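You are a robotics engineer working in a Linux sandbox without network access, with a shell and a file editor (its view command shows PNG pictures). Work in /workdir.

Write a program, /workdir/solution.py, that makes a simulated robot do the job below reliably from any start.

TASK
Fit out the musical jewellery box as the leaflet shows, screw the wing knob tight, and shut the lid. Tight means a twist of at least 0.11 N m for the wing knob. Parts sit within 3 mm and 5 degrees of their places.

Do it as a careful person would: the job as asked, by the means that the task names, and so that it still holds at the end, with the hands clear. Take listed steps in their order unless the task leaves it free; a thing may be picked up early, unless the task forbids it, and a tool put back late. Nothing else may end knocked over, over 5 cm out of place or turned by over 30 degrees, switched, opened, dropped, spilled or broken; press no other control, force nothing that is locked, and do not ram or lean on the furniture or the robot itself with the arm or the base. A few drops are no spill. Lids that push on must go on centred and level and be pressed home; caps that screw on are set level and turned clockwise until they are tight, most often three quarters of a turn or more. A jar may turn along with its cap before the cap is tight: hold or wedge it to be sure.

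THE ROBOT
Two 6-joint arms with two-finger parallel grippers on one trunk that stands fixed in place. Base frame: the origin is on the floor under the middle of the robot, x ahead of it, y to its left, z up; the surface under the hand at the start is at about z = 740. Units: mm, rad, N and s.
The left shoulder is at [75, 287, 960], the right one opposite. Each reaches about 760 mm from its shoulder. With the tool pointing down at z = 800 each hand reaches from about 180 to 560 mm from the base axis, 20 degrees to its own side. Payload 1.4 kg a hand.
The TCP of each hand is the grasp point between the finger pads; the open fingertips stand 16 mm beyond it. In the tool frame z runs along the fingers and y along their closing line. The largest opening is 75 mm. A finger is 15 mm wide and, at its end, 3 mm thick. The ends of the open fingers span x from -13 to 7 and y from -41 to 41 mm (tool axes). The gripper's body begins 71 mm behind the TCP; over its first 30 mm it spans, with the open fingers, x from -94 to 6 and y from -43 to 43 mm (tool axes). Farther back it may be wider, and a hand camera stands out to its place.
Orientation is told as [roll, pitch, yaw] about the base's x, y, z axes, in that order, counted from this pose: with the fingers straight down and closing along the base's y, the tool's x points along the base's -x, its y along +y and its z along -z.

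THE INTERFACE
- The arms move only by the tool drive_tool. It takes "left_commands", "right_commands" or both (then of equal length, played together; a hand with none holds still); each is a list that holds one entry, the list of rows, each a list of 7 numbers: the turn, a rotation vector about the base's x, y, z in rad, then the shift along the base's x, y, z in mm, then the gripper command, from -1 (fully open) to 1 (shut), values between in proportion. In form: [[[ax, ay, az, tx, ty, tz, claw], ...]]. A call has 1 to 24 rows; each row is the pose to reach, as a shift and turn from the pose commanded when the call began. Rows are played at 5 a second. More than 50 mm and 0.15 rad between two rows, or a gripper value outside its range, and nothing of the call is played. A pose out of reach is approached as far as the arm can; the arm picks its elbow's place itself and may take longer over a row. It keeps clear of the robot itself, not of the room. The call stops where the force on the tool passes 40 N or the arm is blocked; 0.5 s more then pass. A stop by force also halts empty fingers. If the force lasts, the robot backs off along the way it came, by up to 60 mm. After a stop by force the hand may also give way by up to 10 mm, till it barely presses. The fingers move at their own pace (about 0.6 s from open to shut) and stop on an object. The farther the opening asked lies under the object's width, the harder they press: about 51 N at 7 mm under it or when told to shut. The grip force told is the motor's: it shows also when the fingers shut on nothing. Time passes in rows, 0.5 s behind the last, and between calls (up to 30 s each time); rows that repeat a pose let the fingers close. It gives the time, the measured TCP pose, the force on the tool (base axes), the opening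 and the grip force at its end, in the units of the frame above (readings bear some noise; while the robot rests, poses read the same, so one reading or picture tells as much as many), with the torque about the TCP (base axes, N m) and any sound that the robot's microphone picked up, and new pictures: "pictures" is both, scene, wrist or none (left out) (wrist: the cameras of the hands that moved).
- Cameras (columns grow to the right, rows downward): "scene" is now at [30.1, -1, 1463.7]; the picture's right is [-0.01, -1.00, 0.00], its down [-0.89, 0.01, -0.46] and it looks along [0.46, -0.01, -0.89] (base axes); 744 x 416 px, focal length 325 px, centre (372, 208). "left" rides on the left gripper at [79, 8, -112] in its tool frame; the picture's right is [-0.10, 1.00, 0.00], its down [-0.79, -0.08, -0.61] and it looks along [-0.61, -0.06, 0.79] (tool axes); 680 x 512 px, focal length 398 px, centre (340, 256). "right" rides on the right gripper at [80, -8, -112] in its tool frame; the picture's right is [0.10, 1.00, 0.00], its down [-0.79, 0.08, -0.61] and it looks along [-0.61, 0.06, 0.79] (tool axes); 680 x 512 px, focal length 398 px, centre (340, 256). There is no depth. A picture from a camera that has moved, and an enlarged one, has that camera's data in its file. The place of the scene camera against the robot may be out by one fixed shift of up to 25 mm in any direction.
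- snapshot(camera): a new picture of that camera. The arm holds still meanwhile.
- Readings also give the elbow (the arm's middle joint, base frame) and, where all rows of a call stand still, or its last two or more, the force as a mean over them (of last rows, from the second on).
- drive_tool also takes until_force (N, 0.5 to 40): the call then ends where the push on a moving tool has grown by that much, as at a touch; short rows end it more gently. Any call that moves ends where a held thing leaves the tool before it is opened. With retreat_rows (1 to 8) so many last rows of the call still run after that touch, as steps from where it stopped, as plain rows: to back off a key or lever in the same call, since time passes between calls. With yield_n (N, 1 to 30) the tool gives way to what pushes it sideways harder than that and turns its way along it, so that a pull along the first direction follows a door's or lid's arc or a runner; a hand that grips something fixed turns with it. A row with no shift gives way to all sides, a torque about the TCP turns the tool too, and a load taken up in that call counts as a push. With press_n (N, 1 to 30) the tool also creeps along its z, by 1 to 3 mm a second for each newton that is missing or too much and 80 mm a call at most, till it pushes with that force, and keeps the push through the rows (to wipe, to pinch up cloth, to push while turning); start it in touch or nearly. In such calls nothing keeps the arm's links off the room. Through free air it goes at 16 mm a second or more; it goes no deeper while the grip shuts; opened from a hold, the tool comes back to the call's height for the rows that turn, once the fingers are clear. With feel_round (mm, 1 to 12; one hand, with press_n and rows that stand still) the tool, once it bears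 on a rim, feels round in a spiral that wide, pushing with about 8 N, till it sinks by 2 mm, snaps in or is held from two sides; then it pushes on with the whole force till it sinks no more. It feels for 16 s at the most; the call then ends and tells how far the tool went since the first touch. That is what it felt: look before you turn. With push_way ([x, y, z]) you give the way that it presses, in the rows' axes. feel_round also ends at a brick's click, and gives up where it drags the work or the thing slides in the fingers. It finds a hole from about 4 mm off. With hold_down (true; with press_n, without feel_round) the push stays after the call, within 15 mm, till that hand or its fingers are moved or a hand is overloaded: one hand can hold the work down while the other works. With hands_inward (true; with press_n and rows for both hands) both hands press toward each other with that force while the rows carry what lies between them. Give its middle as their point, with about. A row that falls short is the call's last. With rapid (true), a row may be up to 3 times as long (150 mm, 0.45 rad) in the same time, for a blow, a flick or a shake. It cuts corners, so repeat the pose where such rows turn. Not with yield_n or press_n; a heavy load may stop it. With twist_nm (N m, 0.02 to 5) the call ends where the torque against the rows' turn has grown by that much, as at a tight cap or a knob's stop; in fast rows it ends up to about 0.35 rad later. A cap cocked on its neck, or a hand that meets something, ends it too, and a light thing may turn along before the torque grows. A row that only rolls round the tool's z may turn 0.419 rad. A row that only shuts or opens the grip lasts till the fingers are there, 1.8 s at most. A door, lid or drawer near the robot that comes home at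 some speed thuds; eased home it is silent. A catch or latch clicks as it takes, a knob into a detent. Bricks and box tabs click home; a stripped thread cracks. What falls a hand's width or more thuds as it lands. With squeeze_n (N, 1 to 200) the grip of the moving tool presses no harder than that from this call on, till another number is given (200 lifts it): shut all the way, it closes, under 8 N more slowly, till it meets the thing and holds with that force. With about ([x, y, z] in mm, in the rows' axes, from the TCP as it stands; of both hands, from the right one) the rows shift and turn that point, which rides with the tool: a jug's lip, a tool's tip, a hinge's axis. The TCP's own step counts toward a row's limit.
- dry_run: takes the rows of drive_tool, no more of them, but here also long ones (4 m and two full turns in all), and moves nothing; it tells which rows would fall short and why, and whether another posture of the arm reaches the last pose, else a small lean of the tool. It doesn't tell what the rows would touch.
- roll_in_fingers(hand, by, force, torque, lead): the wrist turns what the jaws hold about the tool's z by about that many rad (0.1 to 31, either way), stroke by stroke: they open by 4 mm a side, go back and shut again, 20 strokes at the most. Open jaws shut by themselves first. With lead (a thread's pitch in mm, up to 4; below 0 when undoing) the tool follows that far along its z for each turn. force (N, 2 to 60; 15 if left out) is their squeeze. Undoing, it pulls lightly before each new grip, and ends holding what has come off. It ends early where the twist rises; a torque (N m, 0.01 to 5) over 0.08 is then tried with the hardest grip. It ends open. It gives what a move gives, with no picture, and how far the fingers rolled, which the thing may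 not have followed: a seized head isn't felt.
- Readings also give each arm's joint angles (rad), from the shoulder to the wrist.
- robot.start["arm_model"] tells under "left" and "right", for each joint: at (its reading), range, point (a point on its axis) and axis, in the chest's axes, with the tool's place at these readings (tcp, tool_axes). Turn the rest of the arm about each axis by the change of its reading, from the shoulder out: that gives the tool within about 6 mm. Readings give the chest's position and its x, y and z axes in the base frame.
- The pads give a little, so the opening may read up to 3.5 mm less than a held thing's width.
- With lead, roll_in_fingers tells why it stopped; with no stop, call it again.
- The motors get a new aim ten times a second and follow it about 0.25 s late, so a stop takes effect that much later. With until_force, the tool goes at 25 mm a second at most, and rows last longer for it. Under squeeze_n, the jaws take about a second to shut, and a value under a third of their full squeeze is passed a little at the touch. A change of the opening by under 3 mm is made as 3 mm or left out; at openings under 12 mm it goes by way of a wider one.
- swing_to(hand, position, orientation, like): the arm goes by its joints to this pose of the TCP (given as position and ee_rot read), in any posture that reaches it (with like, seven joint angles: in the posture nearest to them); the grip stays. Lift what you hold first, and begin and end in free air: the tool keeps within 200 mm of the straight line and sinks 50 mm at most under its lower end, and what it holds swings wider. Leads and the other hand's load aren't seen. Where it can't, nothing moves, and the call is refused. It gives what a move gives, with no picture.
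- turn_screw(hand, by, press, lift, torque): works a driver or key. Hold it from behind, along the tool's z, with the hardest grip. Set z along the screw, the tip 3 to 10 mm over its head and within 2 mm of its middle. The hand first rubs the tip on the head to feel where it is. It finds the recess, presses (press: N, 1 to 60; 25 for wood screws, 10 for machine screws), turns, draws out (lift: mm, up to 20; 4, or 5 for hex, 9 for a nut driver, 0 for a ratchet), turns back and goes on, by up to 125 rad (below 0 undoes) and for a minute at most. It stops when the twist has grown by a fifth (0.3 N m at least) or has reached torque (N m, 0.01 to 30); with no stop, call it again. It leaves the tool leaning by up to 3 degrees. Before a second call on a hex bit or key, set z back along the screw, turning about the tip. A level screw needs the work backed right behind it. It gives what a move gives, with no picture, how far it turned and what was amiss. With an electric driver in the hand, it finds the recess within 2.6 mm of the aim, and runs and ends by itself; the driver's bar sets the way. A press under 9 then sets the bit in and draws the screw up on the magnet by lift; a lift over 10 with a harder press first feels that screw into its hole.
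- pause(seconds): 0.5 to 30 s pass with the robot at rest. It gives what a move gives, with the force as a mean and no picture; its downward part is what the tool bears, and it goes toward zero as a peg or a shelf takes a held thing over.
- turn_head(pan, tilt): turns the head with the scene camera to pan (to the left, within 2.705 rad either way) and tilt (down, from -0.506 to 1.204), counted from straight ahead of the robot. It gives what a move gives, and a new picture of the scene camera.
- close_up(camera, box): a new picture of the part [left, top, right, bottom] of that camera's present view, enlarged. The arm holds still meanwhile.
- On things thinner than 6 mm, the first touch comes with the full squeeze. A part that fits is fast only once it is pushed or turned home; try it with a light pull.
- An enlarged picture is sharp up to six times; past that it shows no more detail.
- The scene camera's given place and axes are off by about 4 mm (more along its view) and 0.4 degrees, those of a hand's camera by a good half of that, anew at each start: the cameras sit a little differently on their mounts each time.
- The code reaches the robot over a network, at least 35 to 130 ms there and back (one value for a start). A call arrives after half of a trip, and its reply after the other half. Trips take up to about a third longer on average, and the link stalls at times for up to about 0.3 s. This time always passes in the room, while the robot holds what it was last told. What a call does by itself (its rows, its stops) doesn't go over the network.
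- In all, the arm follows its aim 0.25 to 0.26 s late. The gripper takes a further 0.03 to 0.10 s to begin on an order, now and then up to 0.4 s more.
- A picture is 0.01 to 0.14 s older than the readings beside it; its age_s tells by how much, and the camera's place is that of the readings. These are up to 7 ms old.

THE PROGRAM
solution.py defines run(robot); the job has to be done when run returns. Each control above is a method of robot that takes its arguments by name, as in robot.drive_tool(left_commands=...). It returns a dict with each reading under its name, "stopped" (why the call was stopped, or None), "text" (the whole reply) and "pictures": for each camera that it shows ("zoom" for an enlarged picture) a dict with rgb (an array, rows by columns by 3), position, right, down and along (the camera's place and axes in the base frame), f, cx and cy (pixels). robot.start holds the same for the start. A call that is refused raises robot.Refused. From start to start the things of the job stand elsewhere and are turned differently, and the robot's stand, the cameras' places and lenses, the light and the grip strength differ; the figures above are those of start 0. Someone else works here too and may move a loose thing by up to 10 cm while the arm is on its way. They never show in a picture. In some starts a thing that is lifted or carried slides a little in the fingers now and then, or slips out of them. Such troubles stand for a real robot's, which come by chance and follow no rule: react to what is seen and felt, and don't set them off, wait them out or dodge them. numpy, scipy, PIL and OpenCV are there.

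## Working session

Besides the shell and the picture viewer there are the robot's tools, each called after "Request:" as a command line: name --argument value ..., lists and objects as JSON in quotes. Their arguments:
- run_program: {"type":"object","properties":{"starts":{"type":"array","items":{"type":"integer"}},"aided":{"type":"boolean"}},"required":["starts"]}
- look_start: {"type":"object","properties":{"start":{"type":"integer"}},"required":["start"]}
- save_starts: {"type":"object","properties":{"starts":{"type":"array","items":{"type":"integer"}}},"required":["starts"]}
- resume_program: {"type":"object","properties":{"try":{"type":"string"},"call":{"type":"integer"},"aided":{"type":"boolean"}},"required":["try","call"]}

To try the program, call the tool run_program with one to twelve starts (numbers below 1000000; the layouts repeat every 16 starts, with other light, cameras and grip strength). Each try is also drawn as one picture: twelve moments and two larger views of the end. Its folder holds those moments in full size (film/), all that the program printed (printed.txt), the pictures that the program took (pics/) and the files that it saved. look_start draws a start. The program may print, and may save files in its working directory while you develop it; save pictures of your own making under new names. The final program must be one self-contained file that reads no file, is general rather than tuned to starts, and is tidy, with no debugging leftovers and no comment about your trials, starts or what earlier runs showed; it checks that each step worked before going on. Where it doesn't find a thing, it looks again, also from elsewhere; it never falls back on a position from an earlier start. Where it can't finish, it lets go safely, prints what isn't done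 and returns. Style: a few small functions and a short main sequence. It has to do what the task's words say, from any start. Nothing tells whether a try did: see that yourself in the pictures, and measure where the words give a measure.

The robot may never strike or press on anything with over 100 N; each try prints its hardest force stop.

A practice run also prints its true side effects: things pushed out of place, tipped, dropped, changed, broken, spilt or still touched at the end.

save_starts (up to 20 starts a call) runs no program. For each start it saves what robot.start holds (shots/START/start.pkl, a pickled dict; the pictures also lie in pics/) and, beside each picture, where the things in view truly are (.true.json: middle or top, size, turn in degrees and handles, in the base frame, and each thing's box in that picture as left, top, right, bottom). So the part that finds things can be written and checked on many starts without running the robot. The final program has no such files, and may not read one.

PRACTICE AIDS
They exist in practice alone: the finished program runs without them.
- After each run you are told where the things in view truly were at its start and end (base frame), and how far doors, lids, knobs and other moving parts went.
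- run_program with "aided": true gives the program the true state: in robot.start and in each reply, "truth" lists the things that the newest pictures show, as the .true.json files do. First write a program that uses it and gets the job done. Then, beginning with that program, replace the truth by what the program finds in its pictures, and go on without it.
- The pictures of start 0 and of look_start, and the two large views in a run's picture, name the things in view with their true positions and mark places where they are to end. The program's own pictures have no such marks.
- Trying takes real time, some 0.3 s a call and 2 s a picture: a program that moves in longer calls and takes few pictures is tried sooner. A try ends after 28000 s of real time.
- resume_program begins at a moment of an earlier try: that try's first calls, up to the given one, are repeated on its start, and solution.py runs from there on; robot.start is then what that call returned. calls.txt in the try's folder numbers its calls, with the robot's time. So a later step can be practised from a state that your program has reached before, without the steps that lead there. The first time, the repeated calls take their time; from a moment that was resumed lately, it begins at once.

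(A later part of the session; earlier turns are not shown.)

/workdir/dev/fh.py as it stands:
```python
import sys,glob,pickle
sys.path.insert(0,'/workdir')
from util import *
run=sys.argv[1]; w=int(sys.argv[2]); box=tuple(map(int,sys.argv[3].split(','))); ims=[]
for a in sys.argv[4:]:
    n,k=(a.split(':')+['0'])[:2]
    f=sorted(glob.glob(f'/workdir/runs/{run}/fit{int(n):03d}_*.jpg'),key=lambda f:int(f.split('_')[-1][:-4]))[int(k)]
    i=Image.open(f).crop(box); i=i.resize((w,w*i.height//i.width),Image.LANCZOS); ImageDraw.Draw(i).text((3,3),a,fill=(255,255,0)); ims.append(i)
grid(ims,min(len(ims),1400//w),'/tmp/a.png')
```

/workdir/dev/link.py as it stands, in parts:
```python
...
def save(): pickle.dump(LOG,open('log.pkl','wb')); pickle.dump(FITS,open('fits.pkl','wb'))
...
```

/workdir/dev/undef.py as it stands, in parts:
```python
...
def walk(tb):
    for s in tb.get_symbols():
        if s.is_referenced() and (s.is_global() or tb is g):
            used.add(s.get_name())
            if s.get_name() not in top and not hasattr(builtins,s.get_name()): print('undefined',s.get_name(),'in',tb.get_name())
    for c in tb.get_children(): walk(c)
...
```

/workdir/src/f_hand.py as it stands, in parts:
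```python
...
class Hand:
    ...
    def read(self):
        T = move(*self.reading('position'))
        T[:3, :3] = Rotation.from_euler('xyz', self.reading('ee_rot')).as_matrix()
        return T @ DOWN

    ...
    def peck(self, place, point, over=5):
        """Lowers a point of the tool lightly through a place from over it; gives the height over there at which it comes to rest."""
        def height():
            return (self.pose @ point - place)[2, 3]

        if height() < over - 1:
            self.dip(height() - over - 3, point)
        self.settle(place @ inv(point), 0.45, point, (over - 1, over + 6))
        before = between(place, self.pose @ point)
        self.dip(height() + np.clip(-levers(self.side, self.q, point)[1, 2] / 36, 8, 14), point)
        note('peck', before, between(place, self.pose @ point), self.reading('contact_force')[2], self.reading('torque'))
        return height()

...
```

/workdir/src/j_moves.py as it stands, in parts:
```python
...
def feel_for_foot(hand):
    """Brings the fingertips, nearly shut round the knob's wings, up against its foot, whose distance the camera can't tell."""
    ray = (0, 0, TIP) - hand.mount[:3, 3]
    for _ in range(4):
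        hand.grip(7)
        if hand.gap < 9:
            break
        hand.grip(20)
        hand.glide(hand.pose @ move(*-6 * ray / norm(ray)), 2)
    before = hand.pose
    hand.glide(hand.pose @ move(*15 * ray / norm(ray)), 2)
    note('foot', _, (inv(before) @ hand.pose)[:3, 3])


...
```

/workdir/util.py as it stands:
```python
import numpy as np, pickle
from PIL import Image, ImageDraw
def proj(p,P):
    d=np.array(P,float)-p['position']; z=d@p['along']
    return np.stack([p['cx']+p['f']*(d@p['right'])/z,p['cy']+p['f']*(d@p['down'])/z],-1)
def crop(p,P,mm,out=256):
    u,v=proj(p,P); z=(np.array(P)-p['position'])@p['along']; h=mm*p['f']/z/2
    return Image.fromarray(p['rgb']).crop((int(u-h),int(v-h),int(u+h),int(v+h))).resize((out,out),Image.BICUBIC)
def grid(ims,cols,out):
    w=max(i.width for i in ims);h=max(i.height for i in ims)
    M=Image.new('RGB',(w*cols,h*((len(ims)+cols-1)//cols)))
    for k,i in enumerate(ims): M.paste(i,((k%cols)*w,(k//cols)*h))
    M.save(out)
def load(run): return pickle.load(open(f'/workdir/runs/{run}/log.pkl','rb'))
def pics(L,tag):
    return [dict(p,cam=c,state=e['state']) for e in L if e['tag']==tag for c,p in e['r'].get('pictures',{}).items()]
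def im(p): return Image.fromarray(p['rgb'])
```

```bash
cd /workdir; cp -r src old/src_049; cat > dev/sm.sh <<'E'
#!/bin/bash
# summary of runs
cd /workdir
for r in $(for a in "$@"; do ls -d runs/${a}*; done); do
echo "== $r  $(tail -1 $r/printed.txt | cut -c1-80)"
awk '$3=="STEP"{s=$NF} $3=="peck"{p[s]++} END{for(k in p) printf "%s:%d ",k,p[k]; print ""}' $r/notes.txt
grep -E "TROUBLE|SOUND|STOPPED|rummage|pressed|hemmed|tight |REFUSED|thread " $r/notes.txt | cut -c1-130
done
E
chmod +x dev/sm.sh; dev/sm.sh 049; cat runs/049_start108/printed.txt | cut -c1-200
```

```text
== runs/049_start108  left: []
roll:4 divider:4 pad:1 movement:1 pillow:3 knob:4 cover:3 
413 607s thread 180 [-0.2 -0.0 -0.0 0.1 0.2 -179.8] [4.0, 1.7, 4.5]
652 929s tight 13 0.25 [np.float64(0.030544708557065474), np.float64(0.028137549400454664), np.float64(0.04182630073849598), np.fl
663 941s tight 13 0.29 [np.float64(0.06257054022461904), np.float64(0.05844269901662377), np.float64(0.03332936358514546), np.floa
896 1262s hemmed 50.00 56
896 1263s STOPPED stopped in row 1 (right hand): the held thing left the tool; the commanded pose is now the measured one
950 1334s hemmed 71.00 75
== runs/049_start110  left: []
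roll:3 divider:4 pad:1 movement:3 pillow:2 knob:6 cover:3 
460 727s thread 95 [-0.2 0.2 0.4 0.3 -0.3 -94.5] [-4.3, -2.4, 1.9]
706 1076s tight 13 0.28 [np.float64(0.014627748271804346), np.float64(0.03550397947050516), np.float64(0.08997266506422447), np.fl
716 1093s tight 6 0.26 [np.float64(0.05395136486039527), np.float64(0.020745659118834355), np.float64(0.05910443137774945), np.flo
== runs/049_start111  left: []
roll:5 divider:5 pad:8 movement:4 pillow:5 knob:5 cover:3 
460 705s thread 105 [0.8 0.1 0.6 0.3 -0.2 -104.8] [-5.4, -3.4, 2.9]
704 1059s STOPPED stopped in row 1 (right hand): the held thing left the tool; the commanded pose is now the measured one
706 1061s tight 13 0.43 [np.float64(0.05479790106381697), np.float64(0.03823625512802033), np.float64(0.02715882040278791), np.flo
716 1077s tight 8 0.42 [np.float64(0.05479790106381697), np.float64(0.03823625512802033), np.float64(0.02715882040278791), np.floa
1025 1524s hemmed 59.80 75
1143 1697s hemmed 50.00 56
1308 2040s TROUBLE the box does not go back
== runs/049_start114  left: []
roll:3 divider:4 pad:6 movement:2 pillow:2 knob:4 cover:2 
167 247s TROUBLE the movement is not where it was
417 619s thread 180 [-0.0 -0.3 -0.8 -0.3 1.5 -179.4] [4.8, 2.1, 3.7]
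657 951s STOPPED stopped in row 3 (right hand): the held thing left the tool; the commanded pose is now the measured one
661 956s tight 13 0.39 [np.float64(0.07004548231938248), np.float64(0.061660080232199536), np.float64(0.024975301618506394), np.fl
670 970s tight 9 0.36 [np.float64(0.07004548231938248), np.float64(0.061660080232199536), np.float64(0.024975301618506394), np.flo
735 1072s STOPPED stopped in row 7 (right hand): the held thing left the tool; the commanded pose is now the measured one
736 1072s TROUBLE the ring roll has slipped out
952 1385s hemmed 58.10 75
953 1387s STOPPED stopped in row 1 (right hand): the held thing left the tool; the commanded pose is now the measured one
961 1397s hemmed 58.50 75
== runs/049_start118  left: []
roll:5 divider:3 pad:6 movement:2 pillow:2 knob:4 cover:3 
111 182s pressed [-2.01  0.22  4.18] [-1.35 -2.67  1.34]
319 493s pressed [-1.14 -1.26  2.48] [-1.96 -0.19  1.97]
435 668s thread 105 [0.2 -0.9 0.0 0.6 1.4 -104.7] [-7.2, -4.3, 0.8]
682 1009s tight 13 0.31 [np.float64(0.08086756856597278), np.float64(0.05487052003714476), np.float64(0.05503335515727215), np.flo
692 1024s tight 7 0.33 [np.float64(0.053976812672882735), np.float64(0.06879768787063949), np.float64(0.03327528538716705), np.flo
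856 1254s hemmed 49.60 69
857 1257s STOPPED stopped in row 4 (right hand): the held thing left the tool; the commanded pose is now the measured one
1096 1583s hemmed 59.20 75
== runs/049_start119  left: []
roll:3 divider:14 pad:7 movement:2 pillow:2 knob:4 cover:1 
465 633s thread 100 [0.1 0.8 0.2 0.1 0.4 -100.1] [-0.7, -1.4, 2.5]
712 964s tight 13 0.35 [np.float64(0.06825699187484506), np.float64(0.08478143613747692), np.float64(0.039482934428108775), np.flo
722 980s tight 6 0.33 [np.float64(0.04364512982897239), np.float64(0.02065953248985223), np.float64(0.04167548662319857), np.float
956 1311s hemmed 58.80 75
958 1314s STOPPED stopped in row 2 (right hand): the held thing left the tool; the commanded pose is now the measured one
1147 1629s STOPPED stopped in row 5 (right hand): the held thing left the tool; the commanded pose is now the measured one
left: []
```

View /workdir/runs/049_start114/film.png

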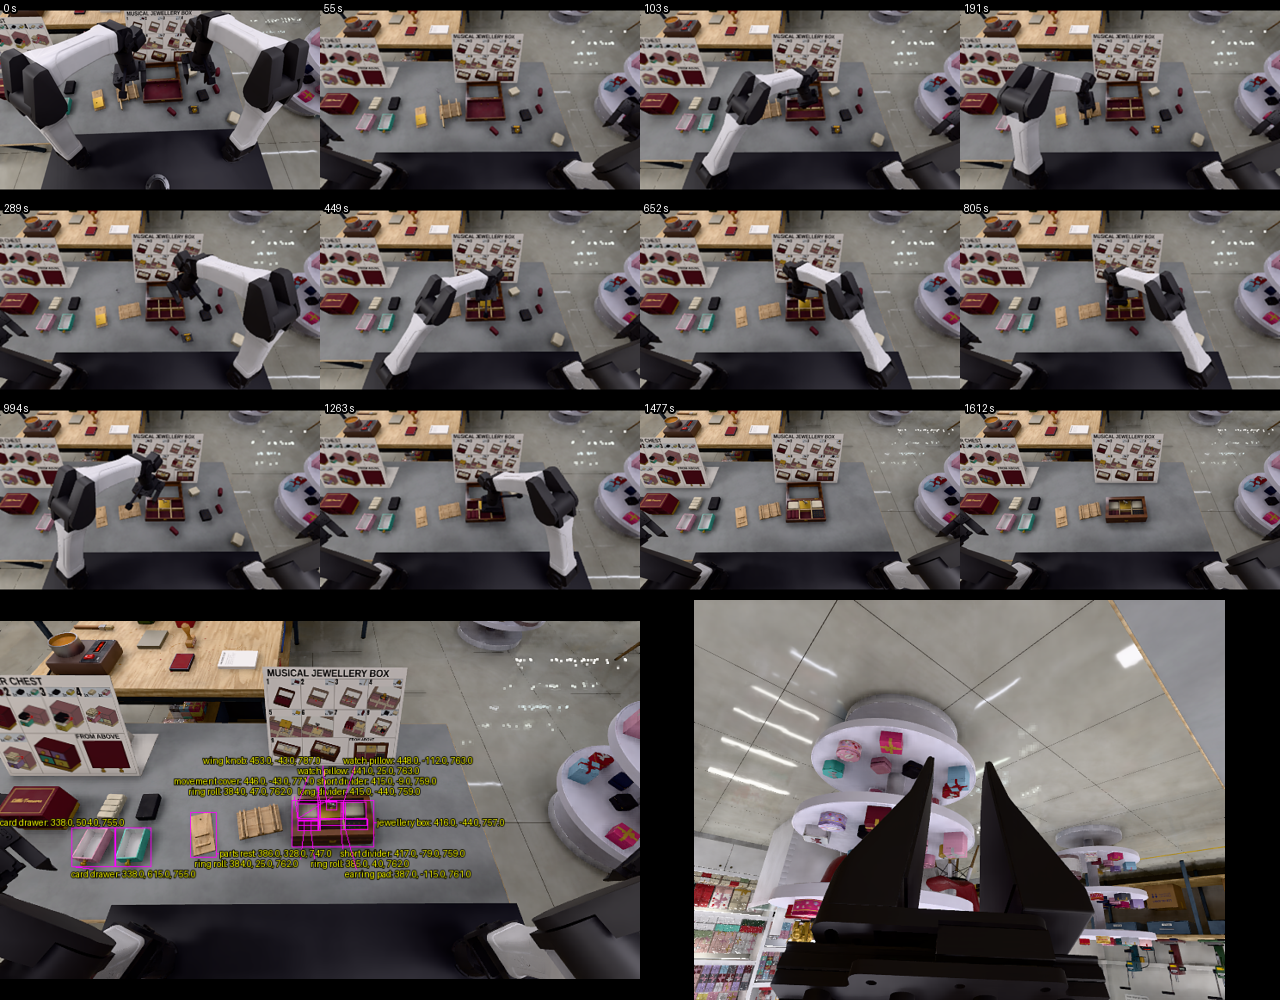

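```bash
cd /workdir; cat > dev/strip.py <<'E'
"""builds the final file from src/: drops practice notes"""
import ast,glob,re,sys
src=''.join(open(f).read() for f in sorted(glob.glob('/workdir/src/*.py')))
drop=set()
for n in ast.walk(ast.parse(src)):
    if isinstance(n,ast.Expr) and isinstance(n.value,ast.Call) and getattr(n.value.func,'id','') in('note','tell','spy'): drop|=set(range(n.lineno-1,n.end_lineno))
L=[l for i,l in enumerate(src.split('\n')) if i not in drop and not l.rstrip().endswith('# dev')]
out='\n'.join(L).rstrip('\n')+'\n'; ast.parse(out)
open(sys.argv[1] if sys.argv[1:] else '/workdir/solution.py','w').write(out); print(len(L),'lines')
E
sed -i 's/^        before = between(place, self.pose @ point)$/        before = between(place, self.pose @ point)  # dev/' src/f_hand.py; sed -i 's/^    before = hand.pose$/    before = hand.pose  # dev/' src/j_moves.py
python3 dev/strip.py /workdir/old/final_049.py
for r in 111 114 118 119; do echo == $r; awk '$3=="STEP"{s=$NF} s=="pad" && ($3=="peck"||$3=="miss"&&$4==1||$3=="seize"||$3=="release"||$3=="way")' runs/049_start$r/notes.txt | cut -d' ' -f3- | cut -c1-130 | head -12; done
```

```text
2199 lines
== 111
way earring pad 4.56 [('right', 10, 62, 75, 0), ('right', 10, 62, 75, 10)]
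seize 45.60 62
way earring pad 3.15 [('right', False, 62, 0, 0), ('right', 10, 62, 75, 8)]
peck [4.7 1.9 11.4 0.3 -0.6 0.1] [0.2 0.6 -3.7 -0.3 0.9 0.1] 2.50 [0.05, 0.05, -0.05]
miss 1 [ 2.12  0.36 -3.46] [ 2.63 -1.09  0.  ]
peck [2.4 0.9 5.7 -0.1 0.2 -0.0] [-1.1 -0.0 -5.1 -0.5 1.2 -0.1] 2.30 [0.0, 0.05, 0.05]
miss 1 [-2.14  0.72 -3.37] [-0.07 -1.35  0.  ]
peck [4.0 1.6 6.9 -0.3 0.6 -0.0] [-0.1 0.0 -5.0 -0.6 1.9 -0.1] 2.80 [-0.01, 0.08, -0.02]
miss 1 [-0.33  0.82 -3.41] [ 0.76 -1.67  0.  ]
peck [3.1 0.7 7.3 -0.0 0.2 -0.0] [-0.7 -0.2 -4.9 -0.6 1.6 -0.1] 1.90 [0.0, 0.09, 0.01]
miss 1 [-1.05  0.9  -3.09] [ 0.09 -1.32  0.  ]
peck [2.3 0.6 5.1 -0.1 0.3 -0.1] [-0.1 -1.1 -5.0 -0.5 1.4 -0.2] 3.10 [-0.07, 0.05, -0.01]
== 114
way earring pad 4.00 [('right', 0, 51.8, 75, 0), ('right', 0, 51.8, 67.8, 10)]
seize 40.70 51.80
way earring pad 3.86 [('right', False, 51.8, 0, 0), ('right', 1, 51.8, 67.8, 10)]
peck [3.5 2.6 9.0 0.7 -0.9 -0.0] [-2.2 -0.5 -4.8 -0.4 0.7 0.0] 3.10 [-0.04, -0.04, 0.0]
miss 1 [-0.77  1.36 -3.84] [ 0.3  -0.27  0.  ]
peck [3.1 2.3 6.9 0.5 -0.5 -0.1] [-1.5 -1.2 -4.5 -0.5 0.9 -0.1] 2.90 [-0.07, 0.02, 0.01]
miss 1 [-0.3   0.96 -2.85] [ 0.64 -0.42  0.  ]
peck [3.3 2.5 8.9 0.7 -1.0 0.0] [-2.5 -0.9 -4.5 -0.5 0.8 0.1] 3.30 [-0.09, 0.0, -0.01]
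miss 1 [-0.85  1.55 -2.62] [0.06 0.38 0.  ]
peck [3.2 2.1 7.6 0.7 -0.7 -0.0] [-2.3 -0.9 -5.1 -0.4 0.9 0.1] 3.40 [-0.07, 0.0, -0.01]
miss 1 [ 0.18  0.98 -4.29] [ 1.3  -0.51  0.  ]
peck [3.1 2.1 7.0 0.2 -0.2 -0.2] [-1.0 -0.1 -5.2 -0.8 1.2 -0.2] 3.50 [-0.09, -0.03, 0.01]
== 118
way earring pad 4.72 [('right', 10, 51.8, 75, 0), ('right', 10, 51.8, 67.8, 10)]
seize 40.00 51.80
way earring pad 4.58 [('right', False, 51.8, 0, 0), ('right', 10, 51.8, 67.8, 10)]
peck [4.1 3.1 12.3 0.5 -0.9 0.0] [0.3 -0.4 -5.2 -0.6 0.5 -0.0] 2.60 [0.04, 0.05, -0.02]
miss 1 [-0.07 -0.31 -6.79] [2.3  1.14 0.  ]
peck [1.9 0.8 5.4 -1.2 1.5 -0.0] [-0.2 -0.9 -5.1 -2.0 2.3 -0.0] 2.40 [0.06, 0.11, -0.02]
miss 1 [-1.   -1.74 -5.57] [ 2.06 -0.09  0.  ]
peck [3.0 1.3 6.3 -1.1 1.4 -0.1] [0.6 -1.0 -4.6 -1.9 2.2 -0.3] 2.60 [0.01, 0.09, -0.08]
miss 1 [ 0.26  0.08 -4.89] [3.21 1.14 0.  ]
peck [1.6 1.8 6.1 -0.7 0.7 -0.2] [0.0 -0.5 -4.6 -1.4 1.4 -0.1] 3.20 [0.02, 0.06, -0.01]
miss 1 [-0.59 -1.91 -4.81] [2.44 0.42 0.  ]
peck [1.9 1.6 5.8 -0.8 0.9 -0.0] [-0.1 0.1 -4.6 -1.4 1.6 -0.0] 1.90 [-0.01, 0.07, -0.01]
== 119
way earring pad 4.35 [('right', 0, 62, 75, 0), ('right', 0, 62, 75, 10)]
seize 44.90 62
way earring pad 3.41 [('right', False, 62, 0, 0), ('right', 0, 62, 75, 9)]
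peck [4.6 2.3 11.2 0.3 -0.5 0.0] [-0.5 -1.4 -2.6 -0.8 1.3 -0.0] 2.70 [-0.03, 0.09, -0.02]
miss 1 [-1.5  -1.35 -2.34] [-2.02 -0.27  0.  ]
peck [4.2 1.6 9.0 -0.3 0.4 0.1] [-1.2 -1.8 -4.1 -1.3 2.1 0.0] 3.40 [0.04, 0.07, -0.03]
miss 1 [ 2.55 -1.   -2.16] [ 0.85 -0.16  0.  ]
peck [3.1 2.0 8.2 -0.1 0.3 -0.0] [-1.8 -1.2 -3.1 -1.0 1.8 -0.1] 1.40 [0.02, 0.07, -0.03]
miss 1 [ 0.66 -0.89 -1.81] [ 0.28 -0.47  0.  ]
peck [3.4 1.9 8.6 0.1 0.1 -0.1] [-1.6 -1.3 -4.2 -0.9 1.7 -0.2] 3.60 [0.0, 0.09, -0.06]
miss 1 [ 1.48 -0.63 -2.45] [ 1.09 -0.34  0.  ]
peck [4.0 1.8 9.1 0.1 -0.3 -0.1] [-1.2 -1.3 -3.6 -0.9 1.4 0.1] 3.80 [-0.02, 0.08, -0.04]
```

```bash
cd /workdir; for r in 111 119 118; do echo == $r; awk '/STEP shut/{s=1} s' runs/049_start$r/notes.txt | grep -v "sight box\|lid plan" | cut -c1-130 | grep -v "TRUTH lid \[\]" | head -42; done
```

```text
== 111
1151 1705s STEP shut the lid
1154 1714s head lid 0.77 180.00 [5.5 -4.0 0.1 0.0 -0.0 0.0]
1167 1764s lid grip 6.70 39.00
1176 1783s head lid 0.75 180.00 [17.4 -2.6 -0.2 0.0 -0.0 -3.9]
1186 1816s lid grip 6.70 48.30
1188 1821s TRUTH lid [127.4] [([406.0, -87.0, 757.0], -95.0)]
1190 1822s head lid 0.84 128.00 [1.9 -5.0 -1.1 -0.1 -0.0 -1.2]
1194 1834s lid 0.55 127.00 [-0.3 -3.6 0.4 -0.6 -0.4 -0.7]
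1204 1845s TRUTH lid [126.8] [([407.0, -87.0, 757.0], -95.0)]
1233 1884s lid 0.65 49.00 [1.0 4.9 2.1 1.0 0.5 -0.0]
1234 1884s TRUTH lid [47.7] [([406.0, -87.0, 757.0], -95.0)]
1253 1908s TRUTH lid [11.3] [([406.0, -87.0, 757.0], -95.0)]
1255 1910s TRUTH lid [10.8] [([406.0, -87.0, 757.0], -95.0)]
1257 1913s TRUTH lid [6.5] [([406.0, -87.0, 757.0], -95.0)]
1259 1915s TRUTH lid [-0.0] [([406.0, -87.0, 757.0], -95.0)]
1264 1927s head lid 0.81 0.00 [-0.8 -0.4 -1.6 0.0 -0.1 0.1]
1264 1927s CHECKPOINT 13 1264
1264 1927s STEP put the box back
1275 1959s head lid 0.82 0.00 [-17.2 -1.1 -1.4 0.0 -0.1 0.4]
1286 1986s head lid 0.82 0.00 [-17.1 1.4 -1.4 0.0 -0.1 -0.0]
1297 2013s head lid 0.82 0.00 [-17.1 1.4 -1.4 0.0 -0.1 0.0]
1308 2040s head lid 0.82 0.00 [-17.0 1.4 -1.4 0.0 -0.1 0.0]
1308 2040s TROUBLE the box does not go back
1320 2067s head lid 0.82 0.00 [-16.9 1.4 -1.4 0.0 -0.1 0.0]
== 119
1058 1442s STEP shut the lid
1062 1452s head lid 0.72 180.00 [11.0 -5.9 0.0 -0.1 0.1 -0.2]
1077 1503s lid grip 6.80 30.00
1085 1517s head lid 0.72 180.00 [30.3 -0.4 0.1 -0.1 0.2 4.1]
1096 1558s lid grip 6.80 30.70
1098 1564s TRUTH lid [112.1] [([394.0, -17.0, 757.0], -80.0)]
1100 1565s head lid 0.73 112.00 [7.8 -1.0 -0.8 -0.0 -0.0 0.5]
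1104 1575s lid 0.62 112.00 [-12.2 12.8 -2.7 0.4 0.3 0.7]
1114 1586s TRUTH lid [111.4] [([394.0, -17.0, 757.0], -80.0)]
1136 1616s lid 0.39 45.00 [2.3 3.7 -2.4 0.2 -2.0 0.0]
1137 1616s TRUTH lid [47.6] [([394.0, -17.0, 757.0], -80.0)]
1147 1628s TRUTH lid [14.1] [([395.0, -17.0, 757.0], -80.0)]
1147 1629s STOPPED stopped in row 5 (right hand): the held thing left the tool; the commanded pose is now the measured one
1149 1629s TRUTH lid [11.1] [([395.0, -17.0, 757.0], -80.0)]
1151 1632s TRUTH lid [5.6] [([395.0, -17.0, 757.0], -80.0)]
1153 1634s TRUTH lid [3.0] [([395.0, -17.0, 757.0], -80.0)]
1159 1646s head lid 0.74 0.00 [1.1 0.4 -1.8 0.0 -0.0 0.6]
1159 1646s CHECKPOINT 13 1159
1159 1646s STEP put the box back
== 118
1103 1590s STEP shut the lid
1107 1599s head lid 0.75 179.00 [6.3 -6.5 -0.6 0.3 -0.1 0.3]
1122 1651s lid grip 6.80 51.30
1124 1653s TRUTH lid [162.1] [([505.0, -31.0, 757.0], -175.0)]
1126 1654s head lid 0.67 162.00 [8.1 2.9 0.2 -0.0 -0.0 0.5]
1130 1664s lid 0.75 161.00 [4.5 12.3 -7.3 0.4 0.6 -1.0]
1134 1670s TRUTH lid [161.7] [([505.0, -31.0, 757.0], -175.0)]
1154 1705s lid 0.63 39.00 [-7.5 -12.4 4.3 -2.4 1.0 1.0]
1155 1705s TRUTH lid [39.0] [([505.0, -31.0, 757.0], -175.0)]
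1169 1722s TRUTH lid [11.4] [([505.0, -31.0, 757.0], -175.0)]
1171 1724s TRUTH lid [10.1] [([505.0, -31.0, 757.0], -175.0)]
1173 1726s TRUTH lid [6.3] [([505.0, -31.0, 757.0], -175.0)]
1175 1729s TRUTH lid [2.4] [([505.0, -31.0, 757.0], -175.0)]
1180 1740s head lid 0.75 0.00 [16.0 9.5 -0.8 0.0 -0.0 -5.6]
1180 1740s CHECKPOINT 13 1180
1180 1740s STEP put the box back
```

```bash
cd /workdir; for r in 111 114 118 119 108; do echo == $r; awk '$3=="STEP"{s=$NF} s=="pad" && ($3=="peck"||$3=="down"||$3=="release"||$3=="proud"||$3=="TRUTH")' runs/049_start$r/notes.txt | cut -d' ' -f1,3- | cut -c1-130 | tail -6; done; awk '$3=="STEP"{s=$NF} s=="pad" && $3=="miss"&&$4==1{print $1}' runs/049_start114/notes.txt | tr '\n' ' '; awk '$3=="STEP"{s=$NF} s=="pad" && $3=="miss"&&$4==1{print $1}' runs/049_start119/notes.txt | tr '\n' ' '
```

```text
== 111
1001 peck [3.9 1.4 9.1 0.1 -0.2 -0.0] [-1.0 -0.4 -5.0 -0.5 1.4 -0.1] 2.00 [0.03, 0.08, 0.0]
1014 peck [2.2 1.0 5.1 -0.1 0.3 -0.1] [-1.2 -1.0 -10.3 -0.7 1.6 -0.1] 0.80 [0.0, 0.03, 0.03]
1015 down 0 [0.2 -1.2 3.2 -0.1 0.1 -0.1] [-0.03, 0.03, 0.04]
1017 release [0.2 -0.6 3.3 -0.3 0.4 0.1]
1032 proud -1.27
1033 TRUTH earring pad [ 70. -31.  21.] 0 {'tilt': 0, 'foot_top_z': [746.0, 776.0]}
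== 114
893 peck [3.1 2.1 7.0 0.2 -0.2 -0.2] [-1.0 -0.1 -5.2 -0.8 1.2 -0.2] 3.50 [-0.09, -0.03, 0.01]
904 peck [2.5 1.9 5.8 -0.3 0.5 -0.1] [-3.6 -0.0 -7.8 -1.0 2.4 0.1] 0.90 [-0.01, 0.05, 0.0]
905 down 0 [-4.0 -1.1 9.7 -0.3 1.0 -0.1] [-0.01, 0.13, 0.06]
907 release [-4.8 1.4 9.5 0.6 1.3 0.0]
912 proud -0.97
913 TRUTH earring pad [ 70.9 -31.5  21. ] 0 {'tilt': 0, 'foot_top_z': [746.0, 776.0]}
== 118
992 peck [1.9 1.6 5.8 -0.8 0.9 -0.0] [-0.1 0.1 -4.6 -1.4 1.6 -0.0] 1.90 [-0.01, 0.07, -0.01]
1007 peck [2.7 2.3 8.4 -0.1 0.2 -0.2] [0.9 0.1 -6.5 -0.9 1.1 -0.3] 2.10 [0.04, 0.06, 0.0]
1008 down 0 [1.5 -0.2 8.6 -0.1 -0.2 -0.2] [-0.01, 0.06, -0.07]
1010 release [0.0 -1.5 9.2 -0.8 4.9 0.1]
1015 proud -1.02
1016 TRUTH earring pad [ 70.7 -29.3  21. ] 0 {'tilt': 0, 'foot_top_z': [746.0, 776.0]}
== 119
936 peck [3.7 2.7 10.2 0.2 -0.3 0.1] [-1.8 -1.1 -3.4 -0.8 1.4 0.2] 2.70 [0.01, 0.07, -0.04]
945 peck [3.3 1.7 8.0 0.1 -0.2 0.1] [-2.4 -1.6 -7.5 -1.0 1.7 0.0] 1.50 [0.02, 0.01, -0.04]
946 down 0 [-0.6 -0.8 6.2 -0.4 0.4 0.1] [-0.05, 0.01, 0.04]
948 release [-1.0 -0.9 6.7 -0.3 0.9 -0.0]
963 proud -1.08
964 TRUTH earring pad [ 69.6 -30.2  21. ] 1 {'tilt': 0, 'foot_top_z': [746.0, 776.0]}
== 108
836 peck [5.3 0.7 10.5 0.2 -1.3 0.0] [-0.5 -1.9 -10.1 -0.3 1.0 -0.1] 1.10 [0.01, 0.01, 0.01]
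837 down 0 [-0.3 -0.3 10.8 -0.0 0.0 0.0] [0.0, 0.04, -0.01]
839 release [-0.2 -0.1 9.5 -0.1 -0.2 0.1]
844 proud -0.74
845 TRUTH earring pad [ 70.5 -30.8  21. ] 0 {'tilt': 0, 'foot_top_z': [746.0, 776.0]}
855 870 879 886 894 875 892 903 914 929 937 
```

```bash
cd /workdir; python3 dev/fh.py 049_start114 460 150,60,530,400 855:0 870:0 870:1; cp /tmp/a.png /tmp/b.png; python3 dev/fh.py 049_start119 460 150,60,530,400 875:0 892:0 892:1; python3 -c "
from PIL import Image
a=Image.open('/tmp/b.png');b=Image.open('/tmp/a.png');c=Image.new('RGB',(a.width,a.height*2));c.paste(a);c.paste(b,(0,a.height));c.save('/tmp/a.png')"; awk '$3=="STEP"{s=$NF} s=="pad" && ($3=="held"||$3=="slid")' runs/049_start114/notes.txt | cut -d' ' -f1,3- | tr '\n' ';' | cut -c1-900
```

```text
844 held 0.77 [-1.1 0.2 0.1 0.0 -0.5 0.1];847 held 0.75 [-0.5 0.3 -0.1 -0.2 0.2 0.1];850 held 0.78 [-0.4 0.1 -0.4 0.2 0.3 -0.0];855 held 0.76 [-0.0 0.1 -0.8 0.3 1.6 -0.1];857 held 0.76 [0.3 0.1 -0.9 0.2 2.4 -0.1];870 held 0.74 [0.1 0.1 -0.8 0.2 2.2 -0.1];872 held 0.77 [0.3 0.1 -0.9 0.2 2.3 -0.1];879 held 0.75 [0.3 0.1 -0.9 0.3 2.7 -0.2];881 held 0.77 [0.6 0.1 -1.2 0.3 3.0 -0.2];886 held 0.75 [0.4 0.0 -0.7 0.4 3.8 -0.3];888 held 0.76 [1.1 0.1 -1.4 0.3 4.6 -0.2];894 held 0.71 [1.8 0.2 -1.6 0.1 7.0 0.1];896 held 0.77 [2.1 0.2 -1.8 0.2 7.5 0.0];907 held 0.69 [0.8 0.2 -0.5 0.2 6.7 0.1];
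```

View /tmp/a.png

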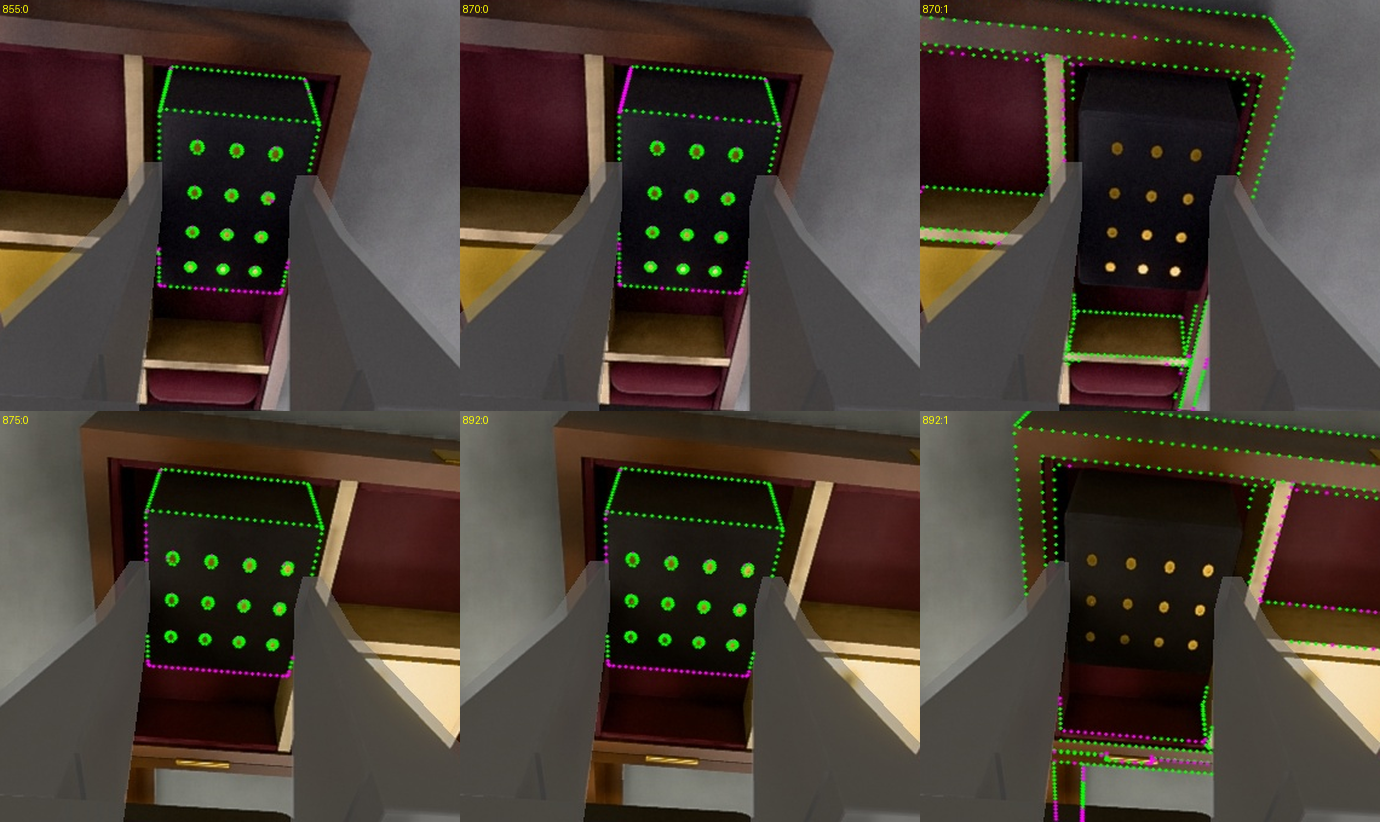

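```bash
cd /workdir && wc -l src/*.py && ls dev runs | tail -60
```

```text
    72 src/a_geom.py
    99 src/b_shape.py
   188 src/c_fit.py
    77 src/d_models.py
    62 src/e_arm.py
   109 src/e_kit.py
   231 src/f_hand.py
   191 src/g_find.py
    76 src/h_plan.py
   232 src/i_bench.py
   462 src/j_moves.py
    92 src/k_knob.py
   267 src/l_lid.py
    82 src/m_main.py
  2240 total
029_start1
029_start12
029_start13
029_start14
029_start15
029_start2
029_start3
030_start1
030_start2
030_start7
030_start9
031_start9
032_start2
033_start2
034_start7
035_start1
035_start6
035_start8
036_start1
037_start8
038_start0
038_start4
038_start6
038_start8
039_start20
039_start22
039_start27
039_start31
040_start20
041_start27
042_start36
042_start38
042_start43
042_start47
043_start43
044_start43
045_start52
045_start54
045_start59
045_start63
046_start64
046_start65
046_start67
046_start69
046_start72
046_start77
047_start80
047_start81
047_start85
047_start88
047_start93
048_start54
048_start93
049_start108
049_start110
049_start111
049_start114
049_start118
049_start119
tmp
```

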